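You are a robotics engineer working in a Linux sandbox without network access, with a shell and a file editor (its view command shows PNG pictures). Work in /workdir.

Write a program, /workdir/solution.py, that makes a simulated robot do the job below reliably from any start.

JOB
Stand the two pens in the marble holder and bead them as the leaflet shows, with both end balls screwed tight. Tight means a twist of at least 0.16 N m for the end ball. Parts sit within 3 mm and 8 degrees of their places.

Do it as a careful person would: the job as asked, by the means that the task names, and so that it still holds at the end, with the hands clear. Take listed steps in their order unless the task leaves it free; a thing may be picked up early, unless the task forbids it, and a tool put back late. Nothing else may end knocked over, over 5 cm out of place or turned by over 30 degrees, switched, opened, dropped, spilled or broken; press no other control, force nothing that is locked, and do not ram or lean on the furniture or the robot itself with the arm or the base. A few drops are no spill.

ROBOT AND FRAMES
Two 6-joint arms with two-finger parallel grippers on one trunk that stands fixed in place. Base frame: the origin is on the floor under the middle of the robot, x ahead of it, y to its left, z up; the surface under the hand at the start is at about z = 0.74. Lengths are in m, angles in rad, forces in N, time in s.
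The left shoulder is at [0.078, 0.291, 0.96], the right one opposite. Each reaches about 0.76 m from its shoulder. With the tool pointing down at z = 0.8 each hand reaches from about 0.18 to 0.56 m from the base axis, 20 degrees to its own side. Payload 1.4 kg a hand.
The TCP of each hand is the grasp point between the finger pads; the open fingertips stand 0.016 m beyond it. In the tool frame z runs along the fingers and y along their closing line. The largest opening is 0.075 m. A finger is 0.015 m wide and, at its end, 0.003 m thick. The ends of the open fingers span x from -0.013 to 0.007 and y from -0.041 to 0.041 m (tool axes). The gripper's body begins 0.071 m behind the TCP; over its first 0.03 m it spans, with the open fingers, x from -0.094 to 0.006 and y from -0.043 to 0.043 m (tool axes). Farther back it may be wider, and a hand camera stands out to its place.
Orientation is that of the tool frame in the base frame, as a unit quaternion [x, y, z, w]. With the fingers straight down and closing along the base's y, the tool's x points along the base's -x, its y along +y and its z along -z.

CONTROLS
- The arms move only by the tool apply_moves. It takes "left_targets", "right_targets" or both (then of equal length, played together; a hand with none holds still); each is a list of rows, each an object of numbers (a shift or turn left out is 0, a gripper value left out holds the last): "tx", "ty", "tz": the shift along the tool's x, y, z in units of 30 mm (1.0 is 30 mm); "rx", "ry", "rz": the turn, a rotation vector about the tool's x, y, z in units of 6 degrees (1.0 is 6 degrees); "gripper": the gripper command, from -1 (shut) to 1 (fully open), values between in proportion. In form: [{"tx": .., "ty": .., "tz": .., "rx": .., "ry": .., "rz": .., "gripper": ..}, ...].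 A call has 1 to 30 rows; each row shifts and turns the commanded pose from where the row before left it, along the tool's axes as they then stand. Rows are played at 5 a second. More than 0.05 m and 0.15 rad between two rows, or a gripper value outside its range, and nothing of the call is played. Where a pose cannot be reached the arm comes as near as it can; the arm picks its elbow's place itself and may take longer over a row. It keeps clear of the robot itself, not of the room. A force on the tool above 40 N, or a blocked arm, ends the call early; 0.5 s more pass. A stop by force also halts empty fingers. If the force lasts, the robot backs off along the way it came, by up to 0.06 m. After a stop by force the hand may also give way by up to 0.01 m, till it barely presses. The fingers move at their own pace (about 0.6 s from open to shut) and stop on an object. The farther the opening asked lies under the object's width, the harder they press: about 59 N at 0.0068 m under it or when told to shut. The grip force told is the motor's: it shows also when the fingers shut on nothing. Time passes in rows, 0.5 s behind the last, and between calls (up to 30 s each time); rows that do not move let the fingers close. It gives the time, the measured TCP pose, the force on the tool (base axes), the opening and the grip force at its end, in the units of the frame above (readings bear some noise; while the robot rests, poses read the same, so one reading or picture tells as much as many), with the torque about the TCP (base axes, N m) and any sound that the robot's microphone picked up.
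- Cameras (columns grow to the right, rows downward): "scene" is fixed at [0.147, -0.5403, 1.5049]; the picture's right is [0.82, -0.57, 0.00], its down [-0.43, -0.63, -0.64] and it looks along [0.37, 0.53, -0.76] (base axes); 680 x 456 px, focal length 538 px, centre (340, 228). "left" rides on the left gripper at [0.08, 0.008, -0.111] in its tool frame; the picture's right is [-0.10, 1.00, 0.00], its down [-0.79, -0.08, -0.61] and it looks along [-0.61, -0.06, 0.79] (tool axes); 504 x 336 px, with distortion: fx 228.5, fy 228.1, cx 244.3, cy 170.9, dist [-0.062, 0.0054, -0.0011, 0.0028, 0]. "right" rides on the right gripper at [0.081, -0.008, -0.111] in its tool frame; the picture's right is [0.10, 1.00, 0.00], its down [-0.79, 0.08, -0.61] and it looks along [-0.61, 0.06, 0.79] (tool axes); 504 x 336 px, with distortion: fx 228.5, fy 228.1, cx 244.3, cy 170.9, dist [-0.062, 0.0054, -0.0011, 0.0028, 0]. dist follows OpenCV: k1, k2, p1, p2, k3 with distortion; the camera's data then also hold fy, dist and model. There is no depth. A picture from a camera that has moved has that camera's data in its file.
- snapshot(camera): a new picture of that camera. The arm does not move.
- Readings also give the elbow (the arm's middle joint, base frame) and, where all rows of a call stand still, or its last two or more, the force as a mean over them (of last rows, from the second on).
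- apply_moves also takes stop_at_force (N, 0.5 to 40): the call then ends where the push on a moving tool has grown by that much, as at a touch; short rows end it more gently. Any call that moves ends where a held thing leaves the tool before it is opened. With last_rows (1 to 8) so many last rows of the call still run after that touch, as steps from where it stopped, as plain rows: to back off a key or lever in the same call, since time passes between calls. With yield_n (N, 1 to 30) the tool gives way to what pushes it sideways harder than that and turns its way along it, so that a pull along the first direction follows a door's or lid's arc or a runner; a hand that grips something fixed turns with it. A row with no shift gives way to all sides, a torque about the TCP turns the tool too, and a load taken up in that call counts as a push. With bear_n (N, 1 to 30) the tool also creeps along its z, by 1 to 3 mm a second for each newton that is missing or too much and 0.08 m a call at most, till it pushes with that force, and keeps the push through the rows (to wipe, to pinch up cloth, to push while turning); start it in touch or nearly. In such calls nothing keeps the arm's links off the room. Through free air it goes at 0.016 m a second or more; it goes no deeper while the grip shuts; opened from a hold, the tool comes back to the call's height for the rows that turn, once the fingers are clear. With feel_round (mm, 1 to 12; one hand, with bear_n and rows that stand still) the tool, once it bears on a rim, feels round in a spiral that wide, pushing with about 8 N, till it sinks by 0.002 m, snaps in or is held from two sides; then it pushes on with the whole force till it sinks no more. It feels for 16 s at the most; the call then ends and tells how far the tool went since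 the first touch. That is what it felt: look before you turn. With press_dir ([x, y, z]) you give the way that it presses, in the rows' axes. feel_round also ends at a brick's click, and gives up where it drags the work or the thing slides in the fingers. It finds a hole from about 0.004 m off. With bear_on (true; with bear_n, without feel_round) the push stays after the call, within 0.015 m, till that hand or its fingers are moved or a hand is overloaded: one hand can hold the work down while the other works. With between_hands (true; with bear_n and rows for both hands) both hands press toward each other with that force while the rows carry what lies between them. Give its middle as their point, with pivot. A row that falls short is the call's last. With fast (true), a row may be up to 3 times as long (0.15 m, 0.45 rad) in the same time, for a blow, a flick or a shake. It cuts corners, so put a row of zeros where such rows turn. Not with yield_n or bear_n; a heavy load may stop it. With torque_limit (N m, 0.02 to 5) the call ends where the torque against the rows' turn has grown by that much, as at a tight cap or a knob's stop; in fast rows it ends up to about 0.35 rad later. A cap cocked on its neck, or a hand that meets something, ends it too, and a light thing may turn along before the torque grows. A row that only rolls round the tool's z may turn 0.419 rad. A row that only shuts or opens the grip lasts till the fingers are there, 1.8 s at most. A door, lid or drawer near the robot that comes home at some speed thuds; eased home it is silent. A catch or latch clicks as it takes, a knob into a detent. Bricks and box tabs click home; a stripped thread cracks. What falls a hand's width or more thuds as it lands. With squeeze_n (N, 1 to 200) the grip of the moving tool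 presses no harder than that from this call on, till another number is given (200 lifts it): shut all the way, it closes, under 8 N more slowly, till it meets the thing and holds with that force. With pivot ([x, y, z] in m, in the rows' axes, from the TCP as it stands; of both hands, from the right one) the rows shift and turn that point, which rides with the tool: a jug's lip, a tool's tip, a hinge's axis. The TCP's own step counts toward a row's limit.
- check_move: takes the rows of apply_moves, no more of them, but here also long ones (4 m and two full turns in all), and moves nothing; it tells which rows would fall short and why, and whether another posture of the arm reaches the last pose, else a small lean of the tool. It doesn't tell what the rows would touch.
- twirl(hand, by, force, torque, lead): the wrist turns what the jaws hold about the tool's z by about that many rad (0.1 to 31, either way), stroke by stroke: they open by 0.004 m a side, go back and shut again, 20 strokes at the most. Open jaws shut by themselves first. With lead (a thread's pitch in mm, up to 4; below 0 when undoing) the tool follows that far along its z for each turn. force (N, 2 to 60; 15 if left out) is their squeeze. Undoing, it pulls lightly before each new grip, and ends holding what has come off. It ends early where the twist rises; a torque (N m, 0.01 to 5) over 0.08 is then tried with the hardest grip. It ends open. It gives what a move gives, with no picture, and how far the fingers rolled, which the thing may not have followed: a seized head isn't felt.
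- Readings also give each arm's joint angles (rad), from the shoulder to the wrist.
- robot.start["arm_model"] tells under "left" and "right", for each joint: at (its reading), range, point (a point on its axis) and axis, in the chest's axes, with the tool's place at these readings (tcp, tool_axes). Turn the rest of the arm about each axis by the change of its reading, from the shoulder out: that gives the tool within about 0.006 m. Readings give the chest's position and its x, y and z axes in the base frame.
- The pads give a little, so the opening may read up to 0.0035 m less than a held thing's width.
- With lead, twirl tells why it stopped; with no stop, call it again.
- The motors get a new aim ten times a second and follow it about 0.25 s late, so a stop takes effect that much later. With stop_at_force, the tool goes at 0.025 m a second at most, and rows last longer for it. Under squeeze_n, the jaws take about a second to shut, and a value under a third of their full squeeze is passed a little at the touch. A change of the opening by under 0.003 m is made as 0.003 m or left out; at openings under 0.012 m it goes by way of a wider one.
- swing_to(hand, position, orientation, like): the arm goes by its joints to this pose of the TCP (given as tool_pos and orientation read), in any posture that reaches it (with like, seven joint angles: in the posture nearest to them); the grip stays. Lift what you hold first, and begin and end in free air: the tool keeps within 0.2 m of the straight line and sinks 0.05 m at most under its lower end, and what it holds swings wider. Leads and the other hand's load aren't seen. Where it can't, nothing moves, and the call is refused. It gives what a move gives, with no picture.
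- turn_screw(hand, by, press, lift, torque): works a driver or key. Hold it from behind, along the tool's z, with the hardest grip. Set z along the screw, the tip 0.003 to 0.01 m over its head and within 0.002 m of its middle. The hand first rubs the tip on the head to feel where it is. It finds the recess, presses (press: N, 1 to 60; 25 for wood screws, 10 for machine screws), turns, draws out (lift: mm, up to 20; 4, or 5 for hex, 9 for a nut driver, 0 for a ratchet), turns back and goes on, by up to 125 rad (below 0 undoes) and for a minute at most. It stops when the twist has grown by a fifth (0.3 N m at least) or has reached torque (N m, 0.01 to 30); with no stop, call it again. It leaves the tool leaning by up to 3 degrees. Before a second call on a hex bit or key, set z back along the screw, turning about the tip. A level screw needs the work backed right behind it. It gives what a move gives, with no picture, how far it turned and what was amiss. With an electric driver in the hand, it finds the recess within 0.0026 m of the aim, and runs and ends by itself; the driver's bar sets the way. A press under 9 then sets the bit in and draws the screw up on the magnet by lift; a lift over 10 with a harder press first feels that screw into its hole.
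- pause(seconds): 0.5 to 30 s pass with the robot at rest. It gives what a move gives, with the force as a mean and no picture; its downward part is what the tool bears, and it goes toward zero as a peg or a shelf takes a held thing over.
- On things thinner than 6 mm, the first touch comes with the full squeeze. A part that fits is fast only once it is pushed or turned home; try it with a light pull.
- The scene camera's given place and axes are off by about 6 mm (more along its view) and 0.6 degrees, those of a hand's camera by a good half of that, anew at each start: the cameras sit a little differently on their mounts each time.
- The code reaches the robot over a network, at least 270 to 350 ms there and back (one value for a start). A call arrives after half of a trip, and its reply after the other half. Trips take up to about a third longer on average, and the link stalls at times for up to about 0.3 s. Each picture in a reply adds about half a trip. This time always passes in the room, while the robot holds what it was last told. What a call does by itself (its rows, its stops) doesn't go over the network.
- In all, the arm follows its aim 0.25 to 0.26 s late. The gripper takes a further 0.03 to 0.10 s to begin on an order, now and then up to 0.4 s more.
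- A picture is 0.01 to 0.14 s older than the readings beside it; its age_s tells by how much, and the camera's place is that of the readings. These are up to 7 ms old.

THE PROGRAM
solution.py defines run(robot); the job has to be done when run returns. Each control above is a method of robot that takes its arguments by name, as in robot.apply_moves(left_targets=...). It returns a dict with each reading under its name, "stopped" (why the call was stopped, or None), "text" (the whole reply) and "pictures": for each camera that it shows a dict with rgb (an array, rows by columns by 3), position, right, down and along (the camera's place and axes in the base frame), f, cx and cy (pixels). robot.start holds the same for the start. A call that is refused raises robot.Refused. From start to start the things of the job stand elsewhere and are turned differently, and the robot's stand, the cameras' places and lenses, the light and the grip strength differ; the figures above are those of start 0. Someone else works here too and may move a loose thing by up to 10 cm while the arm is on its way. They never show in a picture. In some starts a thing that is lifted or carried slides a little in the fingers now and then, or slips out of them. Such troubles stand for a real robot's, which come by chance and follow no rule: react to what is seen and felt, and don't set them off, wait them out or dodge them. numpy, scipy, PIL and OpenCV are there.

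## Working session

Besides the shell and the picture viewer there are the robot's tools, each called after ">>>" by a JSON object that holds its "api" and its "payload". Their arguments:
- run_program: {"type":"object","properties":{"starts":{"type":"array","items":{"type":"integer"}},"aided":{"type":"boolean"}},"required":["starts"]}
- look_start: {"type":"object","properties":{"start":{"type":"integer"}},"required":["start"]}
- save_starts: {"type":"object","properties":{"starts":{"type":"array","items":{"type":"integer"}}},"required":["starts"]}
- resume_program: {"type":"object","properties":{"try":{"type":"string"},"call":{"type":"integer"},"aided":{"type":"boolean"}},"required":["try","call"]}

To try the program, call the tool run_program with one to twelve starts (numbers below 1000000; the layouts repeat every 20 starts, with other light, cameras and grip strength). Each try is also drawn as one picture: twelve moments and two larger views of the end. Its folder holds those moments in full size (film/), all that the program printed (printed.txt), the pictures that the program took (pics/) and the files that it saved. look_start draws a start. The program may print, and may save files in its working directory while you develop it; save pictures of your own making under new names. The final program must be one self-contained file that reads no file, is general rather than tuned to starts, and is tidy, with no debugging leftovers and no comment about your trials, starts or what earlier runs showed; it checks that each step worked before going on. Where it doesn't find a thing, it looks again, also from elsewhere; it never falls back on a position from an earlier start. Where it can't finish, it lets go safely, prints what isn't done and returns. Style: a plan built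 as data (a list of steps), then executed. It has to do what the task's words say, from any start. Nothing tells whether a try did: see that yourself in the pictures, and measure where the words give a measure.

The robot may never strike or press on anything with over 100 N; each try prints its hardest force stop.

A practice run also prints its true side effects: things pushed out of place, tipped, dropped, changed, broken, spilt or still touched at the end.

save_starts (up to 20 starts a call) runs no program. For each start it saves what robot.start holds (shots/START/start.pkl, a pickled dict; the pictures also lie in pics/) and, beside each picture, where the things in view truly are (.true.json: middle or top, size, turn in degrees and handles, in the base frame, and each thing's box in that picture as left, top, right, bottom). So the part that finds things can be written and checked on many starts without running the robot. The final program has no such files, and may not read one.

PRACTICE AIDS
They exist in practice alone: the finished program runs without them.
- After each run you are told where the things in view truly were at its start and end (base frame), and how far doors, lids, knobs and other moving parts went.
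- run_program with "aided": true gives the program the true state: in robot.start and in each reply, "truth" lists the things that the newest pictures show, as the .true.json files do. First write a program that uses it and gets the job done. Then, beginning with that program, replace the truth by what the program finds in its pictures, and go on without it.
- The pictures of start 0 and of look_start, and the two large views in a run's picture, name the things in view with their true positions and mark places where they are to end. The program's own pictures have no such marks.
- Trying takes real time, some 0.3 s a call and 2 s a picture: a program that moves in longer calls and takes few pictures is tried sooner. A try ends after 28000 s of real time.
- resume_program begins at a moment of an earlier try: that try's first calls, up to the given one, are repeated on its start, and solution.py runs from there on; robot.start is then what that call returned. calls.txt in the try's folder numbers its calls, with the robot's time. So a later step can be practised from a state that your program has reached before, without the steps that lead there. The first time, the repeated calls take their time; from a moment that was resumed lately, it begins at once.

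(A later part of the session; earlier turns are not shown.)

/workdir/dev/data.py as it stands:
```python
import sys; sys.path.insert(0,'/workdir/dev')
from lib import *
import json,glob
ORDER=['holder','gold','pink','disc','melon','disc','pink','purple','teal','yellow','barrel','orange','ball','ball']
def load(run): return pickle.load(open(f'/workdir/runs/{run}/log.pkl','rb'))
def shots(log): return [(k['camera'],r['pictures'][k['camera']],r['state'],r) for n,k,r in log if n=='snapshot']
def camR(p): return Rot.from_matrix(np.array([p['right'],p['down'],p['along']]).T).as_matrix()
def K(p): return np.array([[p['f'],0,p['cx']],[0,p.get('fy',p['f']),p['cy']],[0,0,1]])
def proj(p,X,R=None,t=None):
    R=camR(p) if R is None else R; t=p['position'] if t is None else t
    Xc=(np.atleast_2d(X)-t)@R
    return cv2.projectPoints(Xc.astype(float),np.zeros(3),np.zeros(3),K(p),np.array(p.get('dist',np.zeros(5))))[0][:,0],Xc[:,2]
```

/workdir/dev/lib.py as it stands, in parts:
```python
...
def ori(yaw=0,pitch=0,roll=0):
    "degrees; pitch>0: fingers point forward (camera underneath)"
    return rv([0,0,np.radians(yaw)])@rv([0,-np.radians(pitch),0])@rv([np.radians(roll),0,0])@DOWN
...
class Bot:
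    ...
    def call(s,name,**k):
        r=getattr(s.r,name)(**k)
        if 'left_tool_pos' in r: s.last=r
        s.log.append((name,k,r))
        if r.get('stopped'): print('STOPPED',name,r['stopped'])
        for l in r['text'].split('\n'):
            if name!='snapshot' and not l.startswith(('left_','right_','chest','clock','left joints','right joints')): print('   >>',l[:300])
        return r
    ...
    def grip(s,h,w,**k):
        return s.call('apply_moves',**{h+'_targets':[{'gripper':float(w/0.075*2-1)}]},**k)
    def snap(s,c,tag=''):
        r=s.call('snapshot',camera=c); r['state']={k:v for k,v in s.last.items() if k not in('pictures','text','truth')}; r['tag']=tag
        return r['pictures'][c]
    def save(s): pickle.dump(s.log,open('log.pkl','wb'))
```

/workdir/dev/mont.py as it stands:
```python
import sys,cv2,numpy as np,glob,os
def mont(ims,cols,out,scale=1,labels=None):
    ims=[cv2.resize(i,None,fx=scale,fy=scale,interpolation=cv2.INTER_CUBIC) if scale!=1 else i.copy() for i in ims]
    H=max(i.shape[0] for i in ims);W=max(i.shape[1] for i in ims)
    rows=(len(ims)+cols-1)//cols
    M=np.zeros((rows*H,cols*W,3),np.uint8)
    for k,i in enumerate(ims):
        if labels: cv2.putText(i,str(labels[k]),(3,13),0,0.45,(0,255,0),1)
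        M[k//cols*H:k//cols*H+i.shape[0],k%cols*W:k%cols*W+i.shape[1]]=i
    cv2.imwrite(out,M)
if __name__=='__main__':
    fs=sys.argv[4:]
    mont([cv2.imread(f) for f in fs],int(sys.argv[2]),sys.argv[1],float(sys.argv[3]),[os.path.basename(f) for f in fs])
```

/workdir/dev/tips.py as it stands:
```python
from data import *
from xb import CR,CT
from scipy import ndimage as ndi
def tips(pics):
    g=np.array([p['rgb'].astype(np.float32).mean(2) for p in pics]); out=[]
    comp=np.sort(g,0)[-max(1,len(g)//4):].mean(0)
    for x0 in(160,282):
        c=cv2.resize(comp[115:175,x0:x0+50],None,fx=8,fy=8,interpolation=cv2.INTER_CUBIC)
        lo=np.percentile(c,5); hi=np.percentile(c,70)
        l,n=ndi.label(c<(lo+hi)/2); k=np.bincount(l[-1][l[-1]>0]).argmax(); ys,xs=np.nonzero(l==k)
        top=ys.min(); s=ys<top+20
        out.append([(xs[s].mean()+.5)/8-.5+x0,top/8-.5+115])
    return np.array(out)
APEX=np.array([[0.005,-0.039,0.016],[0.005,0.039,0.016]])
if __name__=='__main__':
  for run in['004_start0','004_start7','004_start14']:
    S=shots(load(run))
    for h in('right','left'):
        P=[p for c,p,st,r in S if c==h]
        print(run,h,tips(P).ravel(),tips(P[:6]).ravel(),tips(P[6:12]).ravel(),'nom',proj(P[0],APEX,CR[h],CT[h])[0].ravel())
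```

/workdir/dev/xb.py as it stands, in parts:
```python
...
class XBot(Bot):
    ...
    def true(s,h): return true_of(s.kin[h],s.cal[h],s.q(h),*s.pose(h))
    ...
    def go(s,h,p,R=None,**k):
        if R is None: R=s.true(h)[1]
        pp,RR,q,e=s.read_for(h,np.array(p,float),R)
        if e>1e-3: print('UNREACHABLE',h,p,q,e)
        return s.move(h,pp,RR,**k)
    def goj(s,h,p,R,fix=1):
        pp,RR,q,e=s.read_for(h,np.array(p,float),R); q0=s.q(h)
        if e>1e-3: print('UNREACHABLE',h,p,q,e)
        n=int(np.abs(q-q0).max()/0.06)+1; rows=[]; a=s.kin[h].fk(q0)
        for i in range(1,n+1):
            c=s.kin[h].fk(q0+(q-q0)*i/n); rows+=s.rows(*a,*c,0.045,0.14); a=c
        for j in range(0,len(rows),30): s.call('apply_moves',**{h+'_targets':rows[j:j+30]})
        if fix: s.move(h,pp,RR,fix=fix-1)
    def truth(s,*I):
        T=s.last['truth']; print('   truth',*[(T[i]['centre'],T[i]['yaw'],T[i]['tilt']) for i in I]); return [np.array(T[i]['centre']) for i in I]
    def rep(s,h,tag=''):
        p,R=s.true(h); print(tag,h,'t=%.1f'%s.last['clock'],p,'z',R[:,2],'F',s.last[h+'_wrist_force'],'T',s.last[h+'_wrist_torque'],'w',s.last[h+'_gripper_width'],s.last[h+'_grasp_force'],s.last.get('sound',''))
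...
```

View /workdir/start0/pics/000_scene.png

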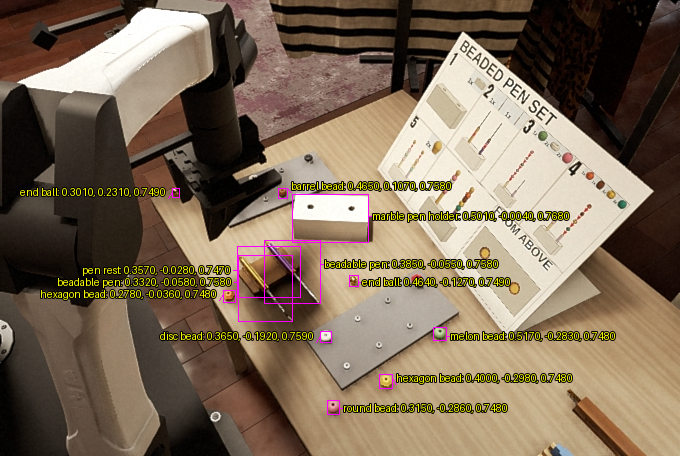

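```bash
cd /workdir; ls runs/011_start15 runs/011_start15/pics runs/011_start15/film; tail -20 runs/011_start15/calls.txt | cut -c1-200; cat shots/15/pics/000_scene.true.json | head -c 3500; cat dev/t2.py dev/cal0.py
```

```text
runs/011_start15:
calls.txt
film
film.png
log.pkl
pics
printed.txt
solution.py

runs/011_start15/film:
00_0s.png
01_6s.png
02_11s.png
03_17s.png
04_25s.png
05_33s.png
06_33s.png
07_41s.png
08_46s.png
09_52s.png
10_58s.png
11_63s.png

runs/011_start15/pics:
029_right.json
029_right.png
045_right.json
045_right.png
047_right.json
047_right.png
048_left.json
048_left.png
19 35.7 s snapshot
20 41.0 s apply_moves
21 42.1 s apply_moves
22 42.5 s snapshot
23 44.0 s pause
24 45.0 s apply_moves
25 46.2 s apply_moves
26 47.8 s apply_moves
27 49.3 s apply_moves
28 50.7 s apply_moves
29 52.2 s apply_moves
30 53.7 s apply_moves
31 55.2 s apply_moves
32 56.7 s apply_moves
33 58.3 s apply_moves
34 59.9 s apply_moves
35 60.4 s snapshot
36 61.8 s apply_moves
37 62.2 s snapshot
38 62.7 s snapshot
{"time_s": 0.0, "things": [{"name": "marble pen holder", "centre": [0.409, 0.103, 0.768], "size": [0.13, 0.06, 0.056], "yaw": 165.0, "tilt": 0, "foot_top_z": [0.74, 0.796], "box": [290, 197, 376, 252]}, {"name": "beadable pen", "centre": [0.243, 0.059, 0.758], "size": [0.011, 0.011, 0.162], "yaw": -179.0, "tilt": 90, "foot_top_z": [0.751, 0.764], "box": [224, 237, 251, 306]}, {"name": "round bead", "centre": [0.329, -0.202, 0.748], "size": [0.018, 0.018, 0.016], "yaw": -45.0, "tilt": 0, "foot_top_z": [0.74, 0.756], "box": [348, 384, 363, 399]}, {"name": "disc bead", "centre": [0.365, 0.272, 0.759], "size": [0.017, 0.017, 0.008], "yaw": -99.0, "tilt": 0, "foot_top_z": [0.755, 0.763]}, {"name": "melon bead", "centre": [0.203, -0.068, 0.748], "size": [0.02, 0.02, 0.016], "yaw":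 -79.0, "tilt": 0, "foot_top_z": [0.74, 0.756], "box": [222, 334, 237, 349]}, {"name": "disc bead", "centre": [0.291, -0.079, 0.759], "size": [0.017, 0.017, 0.008], "yaw": -88.0, "tilt": 0, "foot_top_z": [0.755, 0.763], "box": [289, 319, 302, 330]}, {"name": "round bead", "centre": [0.202, 0.044, 0.748], "size": [0.018, 0.018, 0.016], "yaw": 85.0, "tilt": 0, "foot_top_z": [0.74, 0.756], "box": [206, 281, 218, 294]}, {"name": "beadable pen", "centre": [0.297, 0.059, 0.758], "size": [0.011, 0.011, 0.162], "yaw": 1.0, "tilt": 90, "foot_top_z": [0.751, 0.764], "box": [257, 230, 288, 297]}, {"name": "round bead", "centre": [0.22, 0.3, 0.748], "size": [0.018, 0.018, 0.016], "yaw": 94.0, "tilt": 0, "foot_top_z": [0.74, 0.756], "box": [188, 188, 199, 198]}, {"name": "hexagon bead", "centre": [0.393, -0.219, 0.748], "size": [0.02, 0.02, 0.016], "yaw": -14.0, "tilt": 0, "foot_top_z": [0.74, 0.756], "box": [402, 380, 417, 396]}, {"name": "barrel bead", "centre": [0.404, 0.259, 0.758], "size": [0.016, 0.016, 0.016], "yaw": 148.0, "tilt": 0, "foot_top_z": [0.75, 0.766], "box": [295, 175, 304, 186]}, {"name": "hexagon bead", "centre": [0.338, 0.024, 0.748], "size": [0.02, 0.02, 0.016], "yaw": 165.0, "tilt": 0, "foot_top_z": [0.74, 0.756], "box": [299, 268, 311, 281]}, {"name": "end ball", "centre": [0.243, 0.169, 0.749], "size": [0.015, 0.015, 0.018], "yaw": -10.0, "tilt": 0, "foot_top_z": [0.74, 0.758], "box": [217, 226, 227, 238]}, {"name": "end ball", "centre": [0.435, -0.042, 0.749], "size": [0.015, 0.015, 0.018], "yaw": 151.0, "tilt": 0, "foot_top_z": [0.74, 0.758], "box": [378, 281, 388, 292]}, {"name": "spare bead", "centre": [0.297, 0.226, 0.763], "size": [0.018, 0.018, 0.016], "yaw": -99.0, "tilt": 0, "foot_top_z": [0.755, 0.771], "box": [240, 194, 251, 205]}, {"name": "pen rest",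 "centre": [0.27, 0.088, 0.747], "size": [0.056, 0.09, 0.015], "yaw": -90.0, "tilt": 0, "foot_top_z": [0.74, 0.755], "box": [217, 240, 284, 280]}]}from data import *
from scipy.optimize import least_squares
def grav(P,A,tcp):
    # rough gravity torques: upper arm, forearm, wrist, hand
    pts=[((P[1]+P[2])/2,1.4,2),((P[2]+P[3])/2,1.0,3),(P[3]*.5+P[4]*.5,0.45,4),(P[5],0.4,5),(P[5]*.6+tcp*.4,0.7,6)]
    return np.array([sum(A[i]@np.cross(c-P[i],[0,0,-9.81*m]) for c,m,n in pts if i<n) for i in range(6)])
def build(run,h):
    log=load(run); S=shots(log); G=pickle.load(open(f'/workdir/runs/{run}/gt.pkl','rb')); kin=Kin(log[0][2],h); D=[]
    qprev=None; dirs={}
    for i,(c,p,st,r) in enumerate(S):
        q=np.array(st[h+'_joint angles'])[J]
        dirs[i]=np.zeros(6) if qprev is None else np.sign(q-qprev); qprev=q
    for hh,i,x,O,sd in G:
        if hh!=h or len(O)<4: continue
        c,p,st,r=S[i]; q=np.array(st[h+'_joint angles'])[J]
        tcp,R,P,A=kin.fk(q,True)
        D.append(dict(p=p,q=q,P=P,A=A,R=R,tcp=tcp,g=grav(P,A,tcp),X=np.array([o[1] for o in O]),U=np.array([o[2] for o in O]),d=dirs[i],fkerr=tcp-st[h+'_tool_pos'],cR=camR(p)))
    return D
def cam(d,x,model):
    dq=x['off']+x['sag']*d['g']+x['bl']*np.tanh(d['g']/0.05)+x['hy']*d['d']+x['gain']*(d['q']-[.5,.2,1.8,.9,1.57,0])
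    R=rv(d['R']@x['mr'])@d['cR']; t=d['p']['position']+d['R']@x['mt']
    for i in range(5,-1,-1):
        r=rv(d['A'][i]*dq[i]); t=d['P'][i]+r@(t-d['P'][i]); R=r@R
    r=rv(x['br']); t=d['P'][0]+r@(t-d['P'][0])+x['bt']; R=r@R
    return R,t
SZ=dict(off=(6,.05),mr=(3,.006),mt=(3,.003),sag=(6,.005),bl=(6,.01),hy=(6,.01),gain=(6,.02),br=(3,.02),bt=(3,.01))
def fit(D,use):
    def un(v):
        x={k:np.zeros(n) for k,(n,s) in SZ.items()}; j=0
        for k in use: n,s=SZ[k]; x[k]=v[j:j+n]*s; j+=n
        return x
    def res(v):
        x=un(v); return np.r_[np.concatenate([(proj(d['p'],d['X'],*cam(d,x,use))[0]-d['U']).ravel() for d in D]),v*0.4]
    n=sum(SZ[k][0] for k in use)
    s=least_squares(res,np.zeros(n),loss='soft_l1',f_scale=0.7)
    return un(s.x),np.sqrt(np.mean(s.fun[:-n]**2)),np.median(np.abs(s.fun[:-n]))
if __name__=='__main__':
  for run in['004_start0','004_start7','004_start14']:
    for h in('right','left'):
        D=build(run,h); print(run,h,'fkerr',np.abs([d['fkerr'] for d in D]).max(0))
        for use in(['off','mr','mt'],['off','mr','mt','br','bt'],['off','mr','mt','sag'],['off','mr','mt','hy'],['off','mr','mt','gain'],list(SZ)):
            x,rms,med=fit(D,use); print('  ',use[3:],'%.2f %.2f'%(rms,med), '' if len(use)>3 else {k:np.round(np.degrees(x[k]) if k not in('mt','bt') else x[k]*1e3,1) for k in use})
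        print('     ',{k:np.round(np.degrees(x[k]) if k not in('mt','bt') else x[k]*1e3,1).tolist() for k in use})
from t2 import *
import t2
from tips import tips
from xb import CR,CT
APEX=np.array([[0.005,-0.03915,0.016],[0.005,0.03915,0.016]])
def fit2(D,use,h,U):
    def un(v):
        x={k:np.zeros(n) for k,(n,s) in SZ.items()}; j=0
        for k in use: n,s=SZ[k]; x[k]=v[j:j+n]*s; j+=n
        return x
    def res(v):
        x=un(v); return np.r_[np.concatenate([(proj(d['p'],d['X'],*cam(d,x,use))[0]-d['U']).ravel() for d in D]),10*(proj(D[0]['p'],APEX,rv(x['mr'])@CR[h],CT[h]+x['mt'])[0]-U).ravel(),v*0.4]
    n=sum(SZ[k][0] for k in use)
    s=least_squares(res,np.zeros(n)); s=least_squares(res,s.x,loss='soft_l1',f_scale=0.7)
    return un(s.x),np.sqrt(np.mean(s.fun[:-n-4]**2)),np.median(np.abs(s.fun[:-n-4]))
for run,s in [(r,int(r.split('start')[1])) for r in sys.argv[1:]]:
    out={'start':{k:v for k,v in load(run)[0][2].items() if k!='pictures'}}; S=shots(load(run))
    for h in('right','left'):
        U=tips([p for c,p,st,r in S if c==h]); D=build(run,h)
        for use in (['off','mr','mt','br','bt','sag','gain'],):
            x,rms,med=fit2(D,use,h,U); out[h]=x; print(run[-2:],h[0],'%.2f %.2f'%(rms,med),*[k+str(np.round(np.degrees(x[k]) if k not in('mt','bt') else x[k]*1e3,1 if k!='sag' else 2).tolist()) for k in use])
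    pickle.dump(out,open(f'/workdir/dev/cal_{s}.pkl','wb'))
```

```bash
cd /workdir; cat dev/showlog.py; python3 - <<'E'
import pickle,numpy as np
L=pickle.load(open('runs/012_start15/log.pkl','rb'))
for i,(n,k,r) in enumerate(L[:14]):
    T=r.get('truth')
    print(i,n,r.get('clock'),r.get('left_tool_pos'),r.get('left_gripper_width'),r.get('right_tool_pos'),T and (T[0]['centre'],T[0]['yaw'],T[7]['centre']))
E
```

```text
from data import *
from xb import extra
import os
run=sys.argv[1] if len(sys.argv)>1 and sys.argv[1]!='-' else sorted(os.listdir('/workdir/runs'))[-1]
a,b=(int(sys.argv[2]),int(sys.argv[3])) if len(sys.argv)>3 else (0,9999)
for i,(n,k,r) in enumerate(load(run)):
    if n in('snapshot','start') or not a<=i<=b: continue
    h='left' if 'left_targets' in k or k.get('hand')=='left' else 'right'
    print(i,n,h,len(k.get(h+'_targets',[])),r.get('clock'),r.get(h+'_tool_pos'),np.array(r[h+'_joint angles'])[J] if h+'_joint angles' in r else '',extra(r)[:300])
0 start 62.7 [0.3708, 0.1107, 0.8542] 0.0201 [0.3308, 0.0492, 0.8671] ([0.409, 0.103, 0.768], 165.0, [0.374, 0.112, 0.827])
1 pause 64.3 [0.3708, 0.1107, 0.8543] 0.0201 [0.3308, 0.0492, 0.8671] ([0.409, 0.103, 0.768], 165.0, [0.374, 0.112, 0.827])
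2 apply_moves 65.6 [0.3415, 0.1344, 0.8649] 0.0202 [0.3307, 0.0492, 0.8671] ([0.409, 0.103, 0.768], 165.0, [0.374, 0.112, 0.827])
3 apply_moves 66.9 [0.3415, 0.1358, 0.8668] 0.0202 [0.3307, 0.0492, 0.8671] ([0.409, 0.103, 0.768], 165.0, [0.374, 0.112, 0.827])
4 apply_moves 73.8 [0.3608, 0.1343, 0.9105] 0.0202 [0.3308, 0.0492, 0.8671] ([0.414, 0.097, 0.768], 167.0, [0.38, 0.104, 0.827])
5 apply_moves 76.2 [0.3199, 0.155, 0.9589] 0.0202 [0.3308, 0.0492, 0.8671] ([0.414, 0.097, 0.768], 167.0, [0.38, 0.104, 0.827])
6 apply_moves 77.3 [0.3217, 0.1553, 0.9633] 0.0202 [0.3308, 0.0493, 0.8671] ([0.414, 0.097, 0.768], 167.0, [0.38, 0.104, 0.827])
7 apply_moves 78.4 [0.3218, 0.1553, 0.9634] 0.0202 [0.3308, 0.0493, 0.8671] ([0.414, 0.097, 0.768], 167.0, [0.38, 0.104, 0.827])
8 apply_moves 79.4 [0.3218, 0.1553, 0.9634] 0.0202 [0.3308, 0.0493, 0.8671] ([0.414, 0.097, 0.768], 167.0, [0.38, 0.104, 0.827])
9 snapshot None None None None ([0.414, 0.097, 0.768], 167.0, [0.38, 0.104, 0.827])
10 snapshot None None None None ([0.414, 0.097, 0.768], 167.0, [0.38, 0.104, 0.827])
11 apply_moves 81.6 [0.3219, 0.1553, 0.9635] 0.0202 [0.3308, 0.0493, 0.8671] ([0.414, 0.097, 0.768], 167.0, [0.38, 0.104, 0.827])
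12 apply_moves 82.7 [0.3219, 0.1552, 0.9635] 0.0202 [0.3308, 0.0493, 0.8671] ([0.414, 0.097, 0.768], 167.0, [0.38, 0.104, 0.827])
13 snapshot None None None None ([0.414, 0.097, 0.768], 167.0, [0.38, 0.104, 0.827])
```

```bash
cd /workdir; cat > solution.py <<'E'
import sys; sys.path.insert(0,'/workdir/dev')
from xb import *
Z=np.array([0,0,1.])
def run(robot):
    b=XBot(robot,15)
    b.call('pause',seconds=0.5)
    try:
        h='right'
        p,R=b.true(h); b.go(h,p-R[:,2]*0.06+[0,-0.05,0.03],R,fix=0)
        b.goj(h,[0.3,-0.33,0.97],ori(0,20),fix=0)
        h='left'
        p,R=b.true(h); b.go(h,p-R[:,2]*0.04,R,fix=0)
        b.goj(h,[0.32,0.16,0.96],ori(-40,30),fix=0)
        P=np.array([0.3745,0.112,0.908])
        b.goj(h,P+Z*0.03,ori(-30)); b.snap(h); b.truth(0,7)
        b.go(h,P-Z*0.01,ori(-30),step=0.01); b.snap(h)
        b.grip(h,0); b.rep(h,'shut'); b.truth(0,7)
        for i in range(3):
            b.call('apply_moves',left_targets=[{'rz':1}]*3); b.rep(h,'turn'); b.truth(0,7)
        b.call('apply_moves',left_targets=[{'tz':-0.1}]*3); b.rep(h,'pull'); b.truth(0,7)
        b.call('apply_moves',left_targets=[{'tz':0.1}]*6); b.rep(h,'push'); b.truth(0,7)
        b.call('apply_moves',left_targets=[{'rz':-1}]*9); b.rep(h,'turn'); b.truth(0,7)
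        b.call('apply_moves',left_targets=[{'tz':-0.1}]*3); b.rep(h,'pull'); b.truth(0,7)
        b.grip(h,0.03); b.truth(0,7)
        b.go(h,P+Z*0.06,ori(-30))
    finally: b.save()
E
```

```text
(no output)
```

>>> {"api": "resume_program", "payload": {"try": "011_start15", "call": 38, "aided": true}}

```text
start 15: the program ran to its end; ended at 107 s after 23 calls; force stops 0; side effects: none; picture: runs/013_start15/film.png
truly, at the start (base frame, m): marble pen holder middle [0.409, 0.103, 0.768], turned 165.0 degrees; beadable pen middle [0.243, 0.059, 0.758], turned -179.0 degrees; round bead middle [0.329, -0.202, 0.748], turned -45.0 degrees; disc bead middle [0.365, 0.272, 0.759], turned -99.0 degrees; melon bead middle [0.203, -0.068, 0.748], turned -79.0 degrees; disc bead middle [0.291, -0.079, 0.759], turned -88.0 degrees; round bead middle [0.202, 0.044, 0.748], turned 85.0 degrees; beadable pen middle [0.297, 0.059, 0.758], turned 1.0 degrees; round bead middle [0.22, 0.3, 0.748], turned 94.0 degrees; hexagon bead middle [0.393, -0.219, 0.748], turned -14.0 degrees; barrel bead middle [0.404, 0.259, 0.758], turned 148.0 degrees; hexagon bead middle [0.338, 0.024, 0.748], turned 165.0 degrees; end ball middle [0.243, 0.169, 0.749], turned -10.0 degrees; end ball middle [0.435, -0.042, 0.749], turned 151.0 degrees; spare bead middle [0.297, 0.226, 0.763], turned -99.0 degrees; pen rest middle [0.27, 0.088, 0.747], turned -90.0 degrees
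truly, at the end (base frame, m): marble pen holder middle [0.409, 0.103, 0.768], turned 165.0 degrees; beadable pen middle [0.243, 0.059, 0.758], turned -180.0 degrees; round bead middle [0.329, -0.202, 0.748], turned -45.0 degrees; disc bead middle [0.365, 0.272, 0.759], turned -99.0 degrees; melon bead middle [0.203, -0.068, 0.748], turned -79.0 degrees; disc bead middle [0.291, -0.079, 0.759], turned -88.0 degrees; round bead middle [0.202, 0.044, 0.748], turned 85.0 degrees; beadable pen middle [0.374, 0.112, 0.827], turned -85.0 degrees; round bead middle [0.22, 0.3, 0.748], turned 94.0 degrees; hexagon bead middle [0.393, -0.219, 0.748], turned -14.0 degrees; barrel bead middle [0.404, 0.259, 0.758], turned 148.0 degrees; hexagon bead middle [0.338, 0.024, 0.748], turned 165.0 degrees; end ball middle [0.243, 0.169, 0.749], turned -10.0 degrees; end ball middle [0.435, -0.042, 0.749], turned 151.0 degrees; letter tile middle [0.324, -0.44, 0.769], turned -90.0 degrees; letter tile middle [0.278, -0.44, 0.769], turned -90.0 degrees
UNREACHABLE left [0.3481 0.1377 0.8505] [ 0.3667  0.3064  3.0516 -1.5359  1.2415 -0.0293] 0.007165356435899293
   truth ([0.409, 0.103, 0.768], 165.0, 0) ([0.375, 0.114, 0.827], -49.0, 2)
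shut left t=91.0 [0.3747 0.1116 0.8964] z [-0.0011  0.0028 -1.    ] F [-0.3, -0.4, 0.7] T [0.03, 0.0, 0.01] w 0.0018 50.2 
   truth ([0.409, 0.103, 0.768], 165.0, 0) ([0.374, 0.113, 0.827], -49.0, 0)
turn left t=92.4 [0.3753 0.1114 0.8975] z [-0.0053 -0.0023 -1.    ] F [-2.2, 1.6, 1.2] T [-0.01, -0.06, 0.04] w 0.0018 50.0 
   truth ([0.409, 0.103, 0.768], 165.0, 0) ([0.375, 0.112, 0.828], -67.0, 1)
turn left t=93.9 [0.3754 0.1112 0.8969] z [-0.0047 -0.0031 -1.    ] F [2.2, -0.4, 0.3] T [-0.01, 0.01, 0.04] w 0.0018 49.5 
   truth ([0.409, 0.103, 0.768], 165.0, 0) ([0.375, 0.112, 0.828], -85.0, 1)
turn left t=95.4 [0.3756 0.1111 0.8968] z [-0.0052  0.0013 -1.    ] F [4.2, -2.9, 1.3] T [0.04, 0.06, 0.04] w 0.0018 50.5 
   truth ([0.409, 0.103, 0.768], 165.0, 0) ([0.375, 0.113, 0.827], -103.0, 1)
pull left t=96.9 [0.3752 0.1111 0.9055] z [-0.0035 -0.0004 -1.    ] F [0.4, -0.5, -1.9] T [-0.02, -0.02, 0.03] w 0.0018 50.4 
   truth ([0.409, 0.103, 0.768], 165.0, 0) ([0.375, 0.112, 0.836], -103.0, 1)
push left t=99.0 [0.3749 0.1123 0.8948] z [ 0.0001  0.0015 -1.    ] F [1.9, -1.7, 13.3] T [-0.13, 0.08, 0.0] w 0.0018 49.8 
   truth ([0.409, 0.103, 0.768], 165.0, 0) ([0.374, 0.112, 0.827], -103.0, 1)
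turn left t=101.7 [0.3725 0.1134 0.8946] z [ 0.0022 -0.0001 -1.    ] F [4.1, -2.4, 13.0] T [0.08, -0.03, -0.06] w 0.0018 50.1 
   truth ([0.409, 0.103, 0.768], 165.0, 0) ([0.373, 0.113, 0.827], -85.0, 2)
pull left t=103.2 [0.3728 0.1136 0.8984] z [ 0.0003  0.0003 -1.    ] F [-5.0, 2.8, -0.8] T [0.03, 0.0, -0.05] w 0.0018 49.8 
   truth ([0.409, 0.103, 0.768], 165.0, 0) ([0.373, 0.113, 0.83], -85.0, 1)
   truth ([0.409, 0.103, 0.768], 165.0, 0) ([0.374, 0.112, 0.827], -85.0, 0)
```

```bash
cd /workdir; tail -3 runs/013_start15/calls.txt; cat > solution.py <<'E'
import sys; sys.path.insert(0,'/workdir/dev')
from xb import *
Z=np.array([0,0,1.])
def run(robot):
    b=XBot(robot,15)
    b.call('pause',seconds=0.5)
    try:
        h='left'
        P=np.array([0.3745,0.112,0.908])
        B=np.array([0.243,0.169,0.7505])
        R=ori(-50)
        b.goj(h,B+Z*0.18,R,fix=0); b.goj(h,B+Z*0.05,R); b.snap(h); b.truth(12)
        b.go(h,B+Z*0.007,R,step=0.015); b.snap(h); b.rep(h,'at')
        b.grip(h,0); b.rep(h,'shut'); b.truth(12); b.snap(h)
        b.go(h,B+Z*0.2,R,fix=0); b.truth(12)
        b.goj(h,P+Z*0.03,ori(-30)); b.snap(h); b.rep(h); b.truth(0,7,12)
        b.goj('right',[0.37,-0.08,0.93],ori(80,30),fix=0); b.snap('right')
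    finally: b.save()
E
```

```text
59 104.6 s apply_moves
60 106.1 s apply_moves
61 107.2 s apply_moves
```

>>> {"api": "resume_program", "payload": {"try": "013_start15", "call": 61, "aided": true}}

```text
start 15: the program ran to its end; ended at 132 s after 15 calls; force stops 0; side effects: pn end0 is still touched; picture: runs/014_start15/film.png
truly, at the start (base frame, m): marble pen holder middle [0.409, 0.103, 0.768], turned 165.0 degrees; beadable pen middle [0.243, 0.059, 0.758], turned -179.0 degrees; round bead middle [0.329, -0.202, 0.748], turned -45.0 degrees; disc bead middle [0.365, 0.272, 0.759], turned -99.0 degrees; melon bead middle [0.203, -0.068, 0.748], turned -79.0 degrees; disc bead middle [0.291, -0.079, 0.759], turned -88.0 degrees; round bead middle [0.202, 0.044, 0.748], turned 85.0 degrees; beadable pen middle [0.297, 0.059, 0.758], turned 1.0 degrees; round bead middle [0.22, 0.3, 0.748], turned 94.0 degrees; hexagon bead middle [0.393, -0.219, 0.748], turned -14.0 degrees; barrel bead middle [0.404, 0.259, 0.758], turned 148.0 degrees; hexagon bead middle [0.338, 0.024, 0.748], turned 165.0 degrees; end ball middle [0.243, 0.169, 0.749], turned -10.0 degrees; end ball middle [0.435, -0.042, 0.749], turned 151.0 degrees; spare bead middle [0.297, 0.226, 0.763], turned -99.0 degrees; pen rest middle [0.27, 0.088, 0.747], turned -90.0 degrees
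truly, at the end (base frame, m): marble pen holder middle [0.409, 0.103, 0.768], turned 165.0 degrees; beadable pen middle [0.243, 0.059, 0.758], turned -180.0 degrees; round bead middle [0.329, -0.202, 0.748], turned -45.0 degrees; disc bead middle [0.365, 0.272, 0.759], turned -99.0 degrees; melon bead middle [0.203, -0.068, 0.748], turned -79.0 degrees; disc bead middle [0.291, -0.079, 0.759], turned -88.0 degrees; round bead middle [0.202, 0.044, 0.748], turned 85.0 degrees; beadable pen middle [0.374, 0.112, 0.827], turned -85.0 degrees; round bead middle [0.22, 0.3, 0.748], turned 94.0 degrees; hexagon bead middle [0.393, -0.219, 0.748], turned -14.0 degrees; barrel bead middle [0.404, 0.259, 0.758], turned 148.0 degrees; hexagon bead middle [0.338, 0.024, 0.748], turned 165.0 degrees; end ball middle [0.378, 0.109, 0.928], turned 12.0 degrees; end ball middle [0.435, -0.042, 0.749], turned 151.0 degrees; bead board middle [0.382, -0.104, 0.751], turned -88.0 degrees; spare bead middle [0.471, -0.074, 0.763], turned -88.0 degrees
   truth ([0.243, 0.169, 0.749], -10.0, 0)
at left t=118.3 [0.2429 0.1693 0.7574] z [ 0.0002 -0.0024 -1.    ] F [-0.2, -0.5, 3.1] T [0.01, 0.03, 0.03] w 0.0298 0.0 
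shut left t=120.1 [0.2426 0.1695 0.7569] z [-0.0016 -0.0014 -1.    ] F [-0.2, 0.0, 1.1] T [0.02, 0.0, -0.03] w 0.0136 49.7 
   truth ([0.242, 0.168, 0.749], -8.0, 0)
   truth ([0.25, 0.165, 0.939], -8.0, 1)
 left t=127.2 [0.3745 0.112  0.9384] z [ 0.0029  0.0032 -1.    ] F [-4.3, 2.4, -1.1] T [-0.03, 0.0, -0.03] w 0.0136 50.1 
   truth ([0.409, 0.103, 0.768], 165.0, 0) ([0.374, 0.112, 0.827], -85.0, 0) ([0.378, 0.109, 0.928], 12.0, 1)
```

```bash
cd /workdir; ls runs/014_start15/pics/*.png; python3 dev/mont.py tmp/m.png 2 1.5 $(ls runs/014_start15/pics/*.png | tail -4); tail -2 runs/014_start15/calls.txt
```

```text
runs/014_start15/pics/088_left.png
runs/014_start15/pics/090_left.png
runs/014_start15/pics/092_left.png
runs/014_start15/pics/097_left.png
runs/014_start15/pics/100_right.png
75 131.1 s apply_moves
76 131.4 s snapshot
```

View /workdir/tmp/m.png

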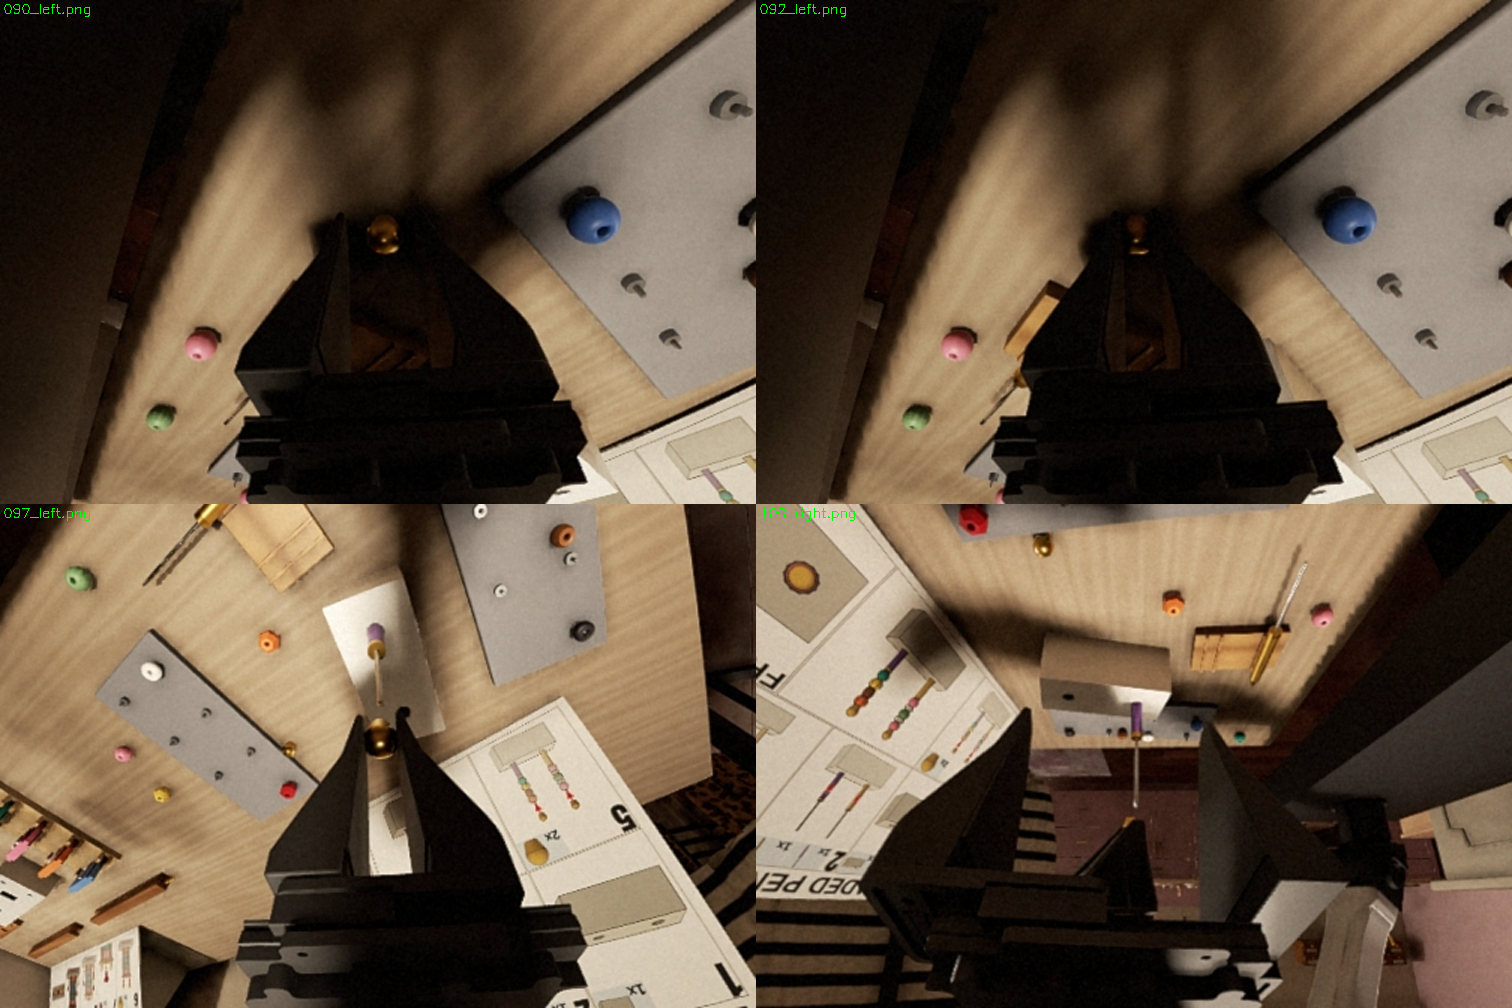

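```bash
cd /workdir; cat > solution.py <<'E'
import sys; sys.path.insert(0,'/workdir/dev')
from xb import *
Z=np.array([0,0,1.])
def run(robot):
    b=XBot(robot,15)
    b.call('pause',seconds=0.5)
    try:
        h='left'
        P=np.array([0.3742,0.112,0.908])
        for i in range(2):
            B,=b.truth(12); p,R=b.true(h); b.go(h,p+P+Z*0.012-B,R,fix=1)
        b.snap(h); b.snap('right'); b.truth(7,12)
        for i in range(5):
            b.call('apply_moves',left_targets=[{'tz':0.07}]); b.rep(h,'down'); b.truth(7,12)
        b.snap(h); b.snap('right')
        for i in range(4):
            b.call('twirl',hand=h,by=3.14,force=15,torque=0.2,lead=0.7); b.rep(h,'twirl'); b.truth(7,12)
        b.snap(h); b.snap('right')
    finally: b.save()
E
```

```text
(no output)
```

>>> {"api": "resume_program", "payload": {"try": "014_start15", "call": 76, "aided": true}}

```text
start 15: the program ran to its end; ended at 218 s after 19 calls; force stops 0; side effects: none; picture: runs/015_start15/film.png
truly, at the start (base frame, m): marble pen holder middle [0.409, 0.103, 0.768], turned 165.0 degrees; beadable pen middle [0.243, 0.059, 0.758], turned -179.0 degrees; round bead middle [0.329, -0.202, 0.748], turned -45.0 degrees; disc bead middle [0.365, 0.272, 0.759], turned -99.0 degrees; melon bead middle [0.203, -0.068, 0.748], turned -79.0 degrees; disc bead middle [0.291, -0.079, 0.759], turned -88.0 degrees; round bead middle [0.202, 0.044, 0.748], turned 85.0 degrees; beadable pen middle [0.297, 0.059, 0.758], turned 1.0 degrees; round bead middle [0.22, 0.3, 0.748], turned 94.0 degrees; hexagon bead middle [0.393, -0.219, 0.748], turned -14.0 degrees; barrel bead middle [0.404, 0.259, 0.758], turned 148.0 degrees; hexagon bead middle [0.338, 0.024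, 0.748], turned 165.0 degrees; end ball middle [0.243, 0.169, 0.749], turned -10.0 degrees; end ball middle [0.435, -0.042, 0.749], turned 151.0 degrees; spare bead middle [0.297, 0.226, 0.763], turned -99.0 degrees; pen rest middle [0.27, 0.088, 0.747], turned -90.0 degrees
truly, at the end (base frame, m): marble pen holder middle [0.409, 0.103, 0.768], turned 165.0 degrees; beadable pen middle [0.243, 0.059, 0.758], turned -180.0 degrees; round bead middle [0.329, -0.202, 0.748], turned -45.0 degrees; disc bead middle [0.365, 0.272, 0.759], turned -99.0 degrees; melon bead middle [0.203, -0.068, 0.748], turned -79.0 degrees; disc bead middle [0.291, -0.079, 0.759], turned -88.0 degrees; round bead middle [0.202, 0.044, 0.748], turned 85.0 degrees; beadable pen middle [0.375, 0.112, 0.827], turned -102.0 degrees; round bead middle [0.22, 0.3, 0.748], turned 94.0 degrees; hexagon bead middle [0.393, -0.219, 0.748], turned -14.0 degrees; barrel bead middle [0.404, 0.259, 0.758], turned 148.0 degrees; hexagon bead middle [0.338, 0.024, 0.748], turned 165.0 degrees; end ball middle [0.378, 0.111, 0.912], turned -91.0 degrees; end ball middle [0.435, -0.042, 0.749], turned 151.0 degrees; bead board middle [0.382, -0.104, 0.751], turned -88.0 degrees; spare bead middle [0.471, -0.074, 0.763], turned -88.0 degrees
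928], 12.0, 1)
   truth ([0.375, 0.112, 0.92], 12.0, 1)
   truth ([0.374, 0.112, 0.827], -85.0, 0) ([0.374, 0.113, 0.919], 12.0, 1)
down left t=138.4 [0.3706 0.1143 0.9295] z [ 0.0026  0.0034 -1.    ] F [1.6, -0.9, 1.7] T [-0.03, 0.03, 0.0] w 0.0136 50.1 
   truth ([0.374, 0.112, 0.827], -85.0, 0) ([0.374, 0.112, 0.919], 12.0, 1)
down left t=139.5 [0.3703 0.1149 0.9268] z [ 0.0025  0.0034 -1.    ] F [3.4, -0.6, 0.3] T [-0.02, 0.01, 0.0] w 0.0136 49.9 
   truth ([0.374, 0.112, 0.827], -85.0, 0) ([0.374, 0.113, 0.916], 12.0, 1)
down left t=140.6 [0.3706 0.1139 0.9258] z [ 0.0025  0.0036 -1.    ] F [1.7, -0.6, 1.8] T [0.02, 0.09, -0.03] w 0.0136 49.6 
   truth ([0.374, 0.112, 0.827], -85.0, 0) ([0.374, 0.112, 0.915], 12.0, 1)
down left t=141.7 [0.371  0.1145 0.9238] z [ 0.0018  0.0016 -1.    ] F [0.3, -1.2, 0.5] T [0.0, 0.0, 0.0] w 0.0136 49.9 
   truth ([0.374, 0.112, 0.828], -85.0, 0) ([0.375, 0.112, 0.913], 12.0, 0)
down left t=142.9 [0.3711 0.1148 0.9227] z [ 0.0037  0.0011 -1.    ] F [5.4, -3.7, 6.8] T [-0.02, -0.05, 0.03] w 0.0136 49.6 
   truth ([0.374, 0.112, 0.827], -85.0, 0) ([0.374, 0.112, 0.912], 12.0, 0)
STOPPED twirl the arm has no room for the strokes
   >> fingers rolled: 1.798
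   >> strokes: 5
   >> stopped: the arm has no room for the strokes
twirl left t=171.3 [0.3736 0.1105 0.9233] z [ 0.0167  0.0171 -0.9997] F [2.1, -1.9, 1.6] T [-0.05, 0.02, 0.03] w 0.014 12.4 
   truth ([0.374, 0.111, 0.827], -103.0, 1) ([0.374, 0.11, 0.912], -89.0, 1)
STOPPED twirl the arm has no room for the strokes
   >> fingers rolled: 0.052
   >> strokes: 3
   >> stopped: the arm has no room for the strokes
twirl left t=193.1 [0.3684 0.1053 0.9233] z [ 0.0206  0.0272 -0.9994] F [-0.7, 1.5, 0.3] T [-0.01, 0.03, 0.03] w 0.0139 12.7 
   truth ([0.374, 0.111, 0.827], -104.0, 2) ([0.374, 0.108, 0.912], -90.0, 2)
STOPPED twirl the grip shut on nothing
   >> fingers rolled: 0.017
   >> strokes: 1
   >> stopped: the grip shut on nothing
twirl left t=214.1 [0.3647 0.1056 0.9193] z [ 0.0174  0.0346 -0.9992] F [0.9, -1.1, -0.5] T [0.01, -0.02, 0.03] w 0.0 10.1 
   truth ([0.375, 0.112, 0.827], -102.0, 2) ([0.378, 0.111, 0.912], -91.0, 2)
STOPPED twirl the jaws are shut, and hold nothing
   >> fingers rolled: 0.0
   >> strokes: 0
   >> stopped: the jaws are shut, and hold nothing
twirl left t=216.5 [0.3647 0.1057 0.9193] z [ 0.0174  0.0346 -0.9992] F [0.2, -1.6, 0.5] T [-0.02, 0.01, 0.01] w 0.0 9.8 
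   truth ([0.375, 0.112, 0.827], -102.0, 2) ([0.378, 0.111, 0.912], -91.0, 2)
```

```bash
cd /workdir; tail -12 runs/015_start15/calls.txt; cat > solution.py <<'E'
import sys; sys.path.insert(0,'/workdir/dev')
from xb import *
Z=np.array([0,0,1.])
def run(robot):
    b=XBot(robot,15)
    b.call('pause',seconds=0.5)
    try:
        h='left'
        b.goj('right',[0.3,-0.33,0.97],ori(0,20),fix=0)
        b.truth(7,12)
        for i in range(6):
            b.call('twirl',hand=h,by=6.28,force=15,torque=0.2,lead=0.7); b.rep(h,'twirl'); b.truth(7,12)
        b.snap(h)
    finally: b.save()
E
```

```text
84 139.5 s apply_moves
85 140.6 s apply_moves
86 141.7 s apply_moves
87 142.9 s apply_moves
88 143.2 s snapshot
89 143.9 s snapshot
90 171.3 s twirl
91 193.1 s twirl
92 214.1 s twirl
93 216.5 s twirl
94 216.9 s snapshot
95 217.6 s snapshot
```

>>> {"api": "resume_program", "payload": {"try": "015_start15", "call": 89, "aided": true}}

```text
start 15: the program ran to its end; ended at 206 s after 9 calls; force stops 0; side effects: pn end0 is still touched; picture: runs/016_start15/film.png
truly, at the start (base frame, m): marble pen holder middle [0.409, 0.103, 0.768], turned 165.0 degrees; beadable pen middle [0.243, 0.059, 0.758], turned -179.0 degrees; round bead middle [0.329, -0.202, 0.748], turned -45.0 degrees; disc bead middle [0.365, 0.272, 0.759], turned -99.0 degrees; melon bead middle [0.203, -0.068, 0.748], turned -79.0 degrees; disc bead middle [0.291, -0.079, 0.759], turned -88.0 degrees; round bead middle [0.202, 0.044, 0.748], turned 85.0 degrees; beadable pen middle [0.297, 0.059, 0.758], turned 1.0 degrees; round bead middle [0.22, 0.3, 0.748], turned 94.0 degrees; hexagon bead middle [0.393, -0.219, 0.748], turned -14.0 degrees; barrel bead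 middle [0.404, 0.259, 0.758], turned 148.0 degrees; hexagon bead middle [0.338, 0.024, 0.748], turned 165.0 degrees; end ball middle [0.243, 0.169, 0.749], turned -10.0 degrees; end ball middle [0.435, -0.042, 0.749], turned 151.0 degrees; spare bead middle [0.297, 0.226, 0.763], turned -99.0 degrees; pen rest middle [0.27, 0.088, 0.747], turned -90.0 degrees
truly, at the end (base frame, m): marble pen holder middle [0.409, 0.103, 0.768], turned 165.0 degrees; beadable pen middle [0.243, 0.059, 0.758], turned -180.0 degrees; round bead middle [0.329, -0.202, 0.748], turned -45.0 degrees; disc bead middle [0.365, 0.272, 0.759], turned -99.0 degrees; melon bead middle [0.203, -0.068, 0.748], turned -79.0 degrees; disc bead middle [0.291, -0.079, 0.759], turned -88.0 degrees; round bead middle [0.202, 0.044, 0.748], turned 85.0 degrees; beadable pen middle [0.376, 0.112, 0.827], turned -107.0 degrees; round bead middle [0.22, 0.3, 0.748], turned 94.0 degrees; hexagon bead middle [0.393, -0.219, 0.748], turned -14.0 degrees; barrel bead middle [0.404, 0.259, 0.758], turned 148.0 degrees; hexagon bead middle [0.338, 0.024, 0.748], turned 165.0 degrees; end ball middle [0.379, 0.112, 0.912], turned -93.0 degrees; end ball middle [0.435, -0.042, 0.749], turned 151.0 degrees; pen rest middle [0.27, 0.088, 0.747], turned -90.0 degrees; spare bead middle [0.297, 0.226, 0.763], turned -99.0 degrees
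   truth ([0.374, 0.113, 0.827], -85.0, 0) ([0.374, 0.112, 0.912], 12.0, 0)
STOPPED twirl the arm has no room for the strokes
   >> fingers rolled: 1.798
   >> strokes: 5
   >> stopped: the arm has no room for the strokes
twirl left t=175.6 [0.3702 0.1073 0.9225] z [ 0.0197  0.021  -0.9996] F [0.0, -1.0, 0.0] T [-0.01, 0.01, 0.04] w 0.0138 12.2 
   truth ([0.374, 0.111, 0.827], -103.0, 1) ([0.375, 0.109, 0.912], -88.0, 1)
STOPPED twirl the grip shut on nothing
   >> fingers rolled: 0.017
   >> strokes: 1
   >> stopped: the grip shut on nothing
twirl left t=196.2 [0.3655 0.1057 0.9193] z [ 0.0141  0.03   -0.9994] F [-0.2, -0.3, -0.3] T [0.04, -0.06, -0.01] w 0.0 9.7 
   truth ([0.376, 0.112, 0.827], -107.0, 2) ([0.379, 0.112, 0.912], -92.0, 2)
STOPPED twirl the jaws are shut, and hold nothing
   >> fingers rolled: 0.0
   >> strokes: 0
   >> stopped: the jaws are shut, and hold nothing
twirl left t=198.5 [0.3655 0.1057 0.9193] z [ 0.0142  0.03   -0.9994] F [-0.2, -0.2, -0.3] T [-0.01, -0.06, -0.04] w 0.0 9.4 
   truth ([0.376, 0.112, 0.827], -107.0, 2) ([0.379, 0.112, 0.912], -93.0, 2)
STOPPED twirl the jaws are shut, and hold nothing
   >> fingers rolled: 0.0
   >> strokes: 0
   >> stopped: the jaws are shut, and hold nothing
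twirl left t=200.8 [0.3655 0.1057 0.9193] z [ 0.0142  0.03   -0.9994] F [-0.5, 0.4, 0.4] T [0.0, -0.03, -0.03] w 0.0 9.3 
   truth ([0.376, 0.112, 0.827], -107.0, 2) ([0.379, 0.112, 0.912], -93.0, 2)
STOPPED twirl the jaws are shut, and hold nothing
   >> fingers rolled: 0.0
   >> strokes: 0
   >> stopped: the jaws are shut, and hold nothing
twirl left t=203.3 [0.3655 0.1057 0.9193] z [ 0.0142  0.03   -0.9994] F [-0.1, 1.1, 0.2] T [-0.02, -0.06, 0.01] w 0.0 9.7 
   truth ([0.376, 0.112, 0.827], -107.0, 2) ([0.379, 0.112, 0.912], -93.0, 2)
STOPPED twirl the jaws are shut, and hold nothing
   >> fingers rolled: 0.0
   >> strokes: 0
   >> stopped: the jaws are shut, and hold nothing
twirl left t=205.6 [0.3654 0.1057 0.9193] z [ 0.0142  0.03   -0.9994] F [-0.3, -0.7, -0.2] T [-0.02, -0.03, 0.01] w 0.0 9.8 
   truth ([0.376, 0.112, 0.827], -107.0, 2) ([0.379, 0.112, 0.912], -93.0, 2)
```

```bash
cd /workdir; tail -10 runs/016_start15/calls.txt | head -4; cat > solution.py <<'E'
import sys; sys.path.insert(0,'/workdir/dev')
from xb import *
Z=np.array([0,0,1.])
def run(robot):
    b=XBot(robot,15)
    b.call('pause',seconds=0.5)
    try:
        h='left'
        p,R=b.true(h); p=p.copy()
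        b.grip(h,0.03)
        for i in range(8):
            b.go(h,p,ori(40),turn=0.14); 
            b.grip(h,0,squeeze_n=20); b.rep(h,'shut'); b.truth(7,12)
            b.go(h,p-Z*0.0005,ori(-40),fix=0); b.go(h,p-Z*0.001,ori(-110),fix=0); b.rep(h,'turned'); B=b.truth(7,12)[1]
            b.grip(h,0.03); p[2]=B[2]+0.0107
        b.snap(h)
    finally: b.save()
E
```

```text
89 143.9 s snapshot
90 145.4 s pause
91 148.7 s apply_moves
92 175.6 s twirl
```

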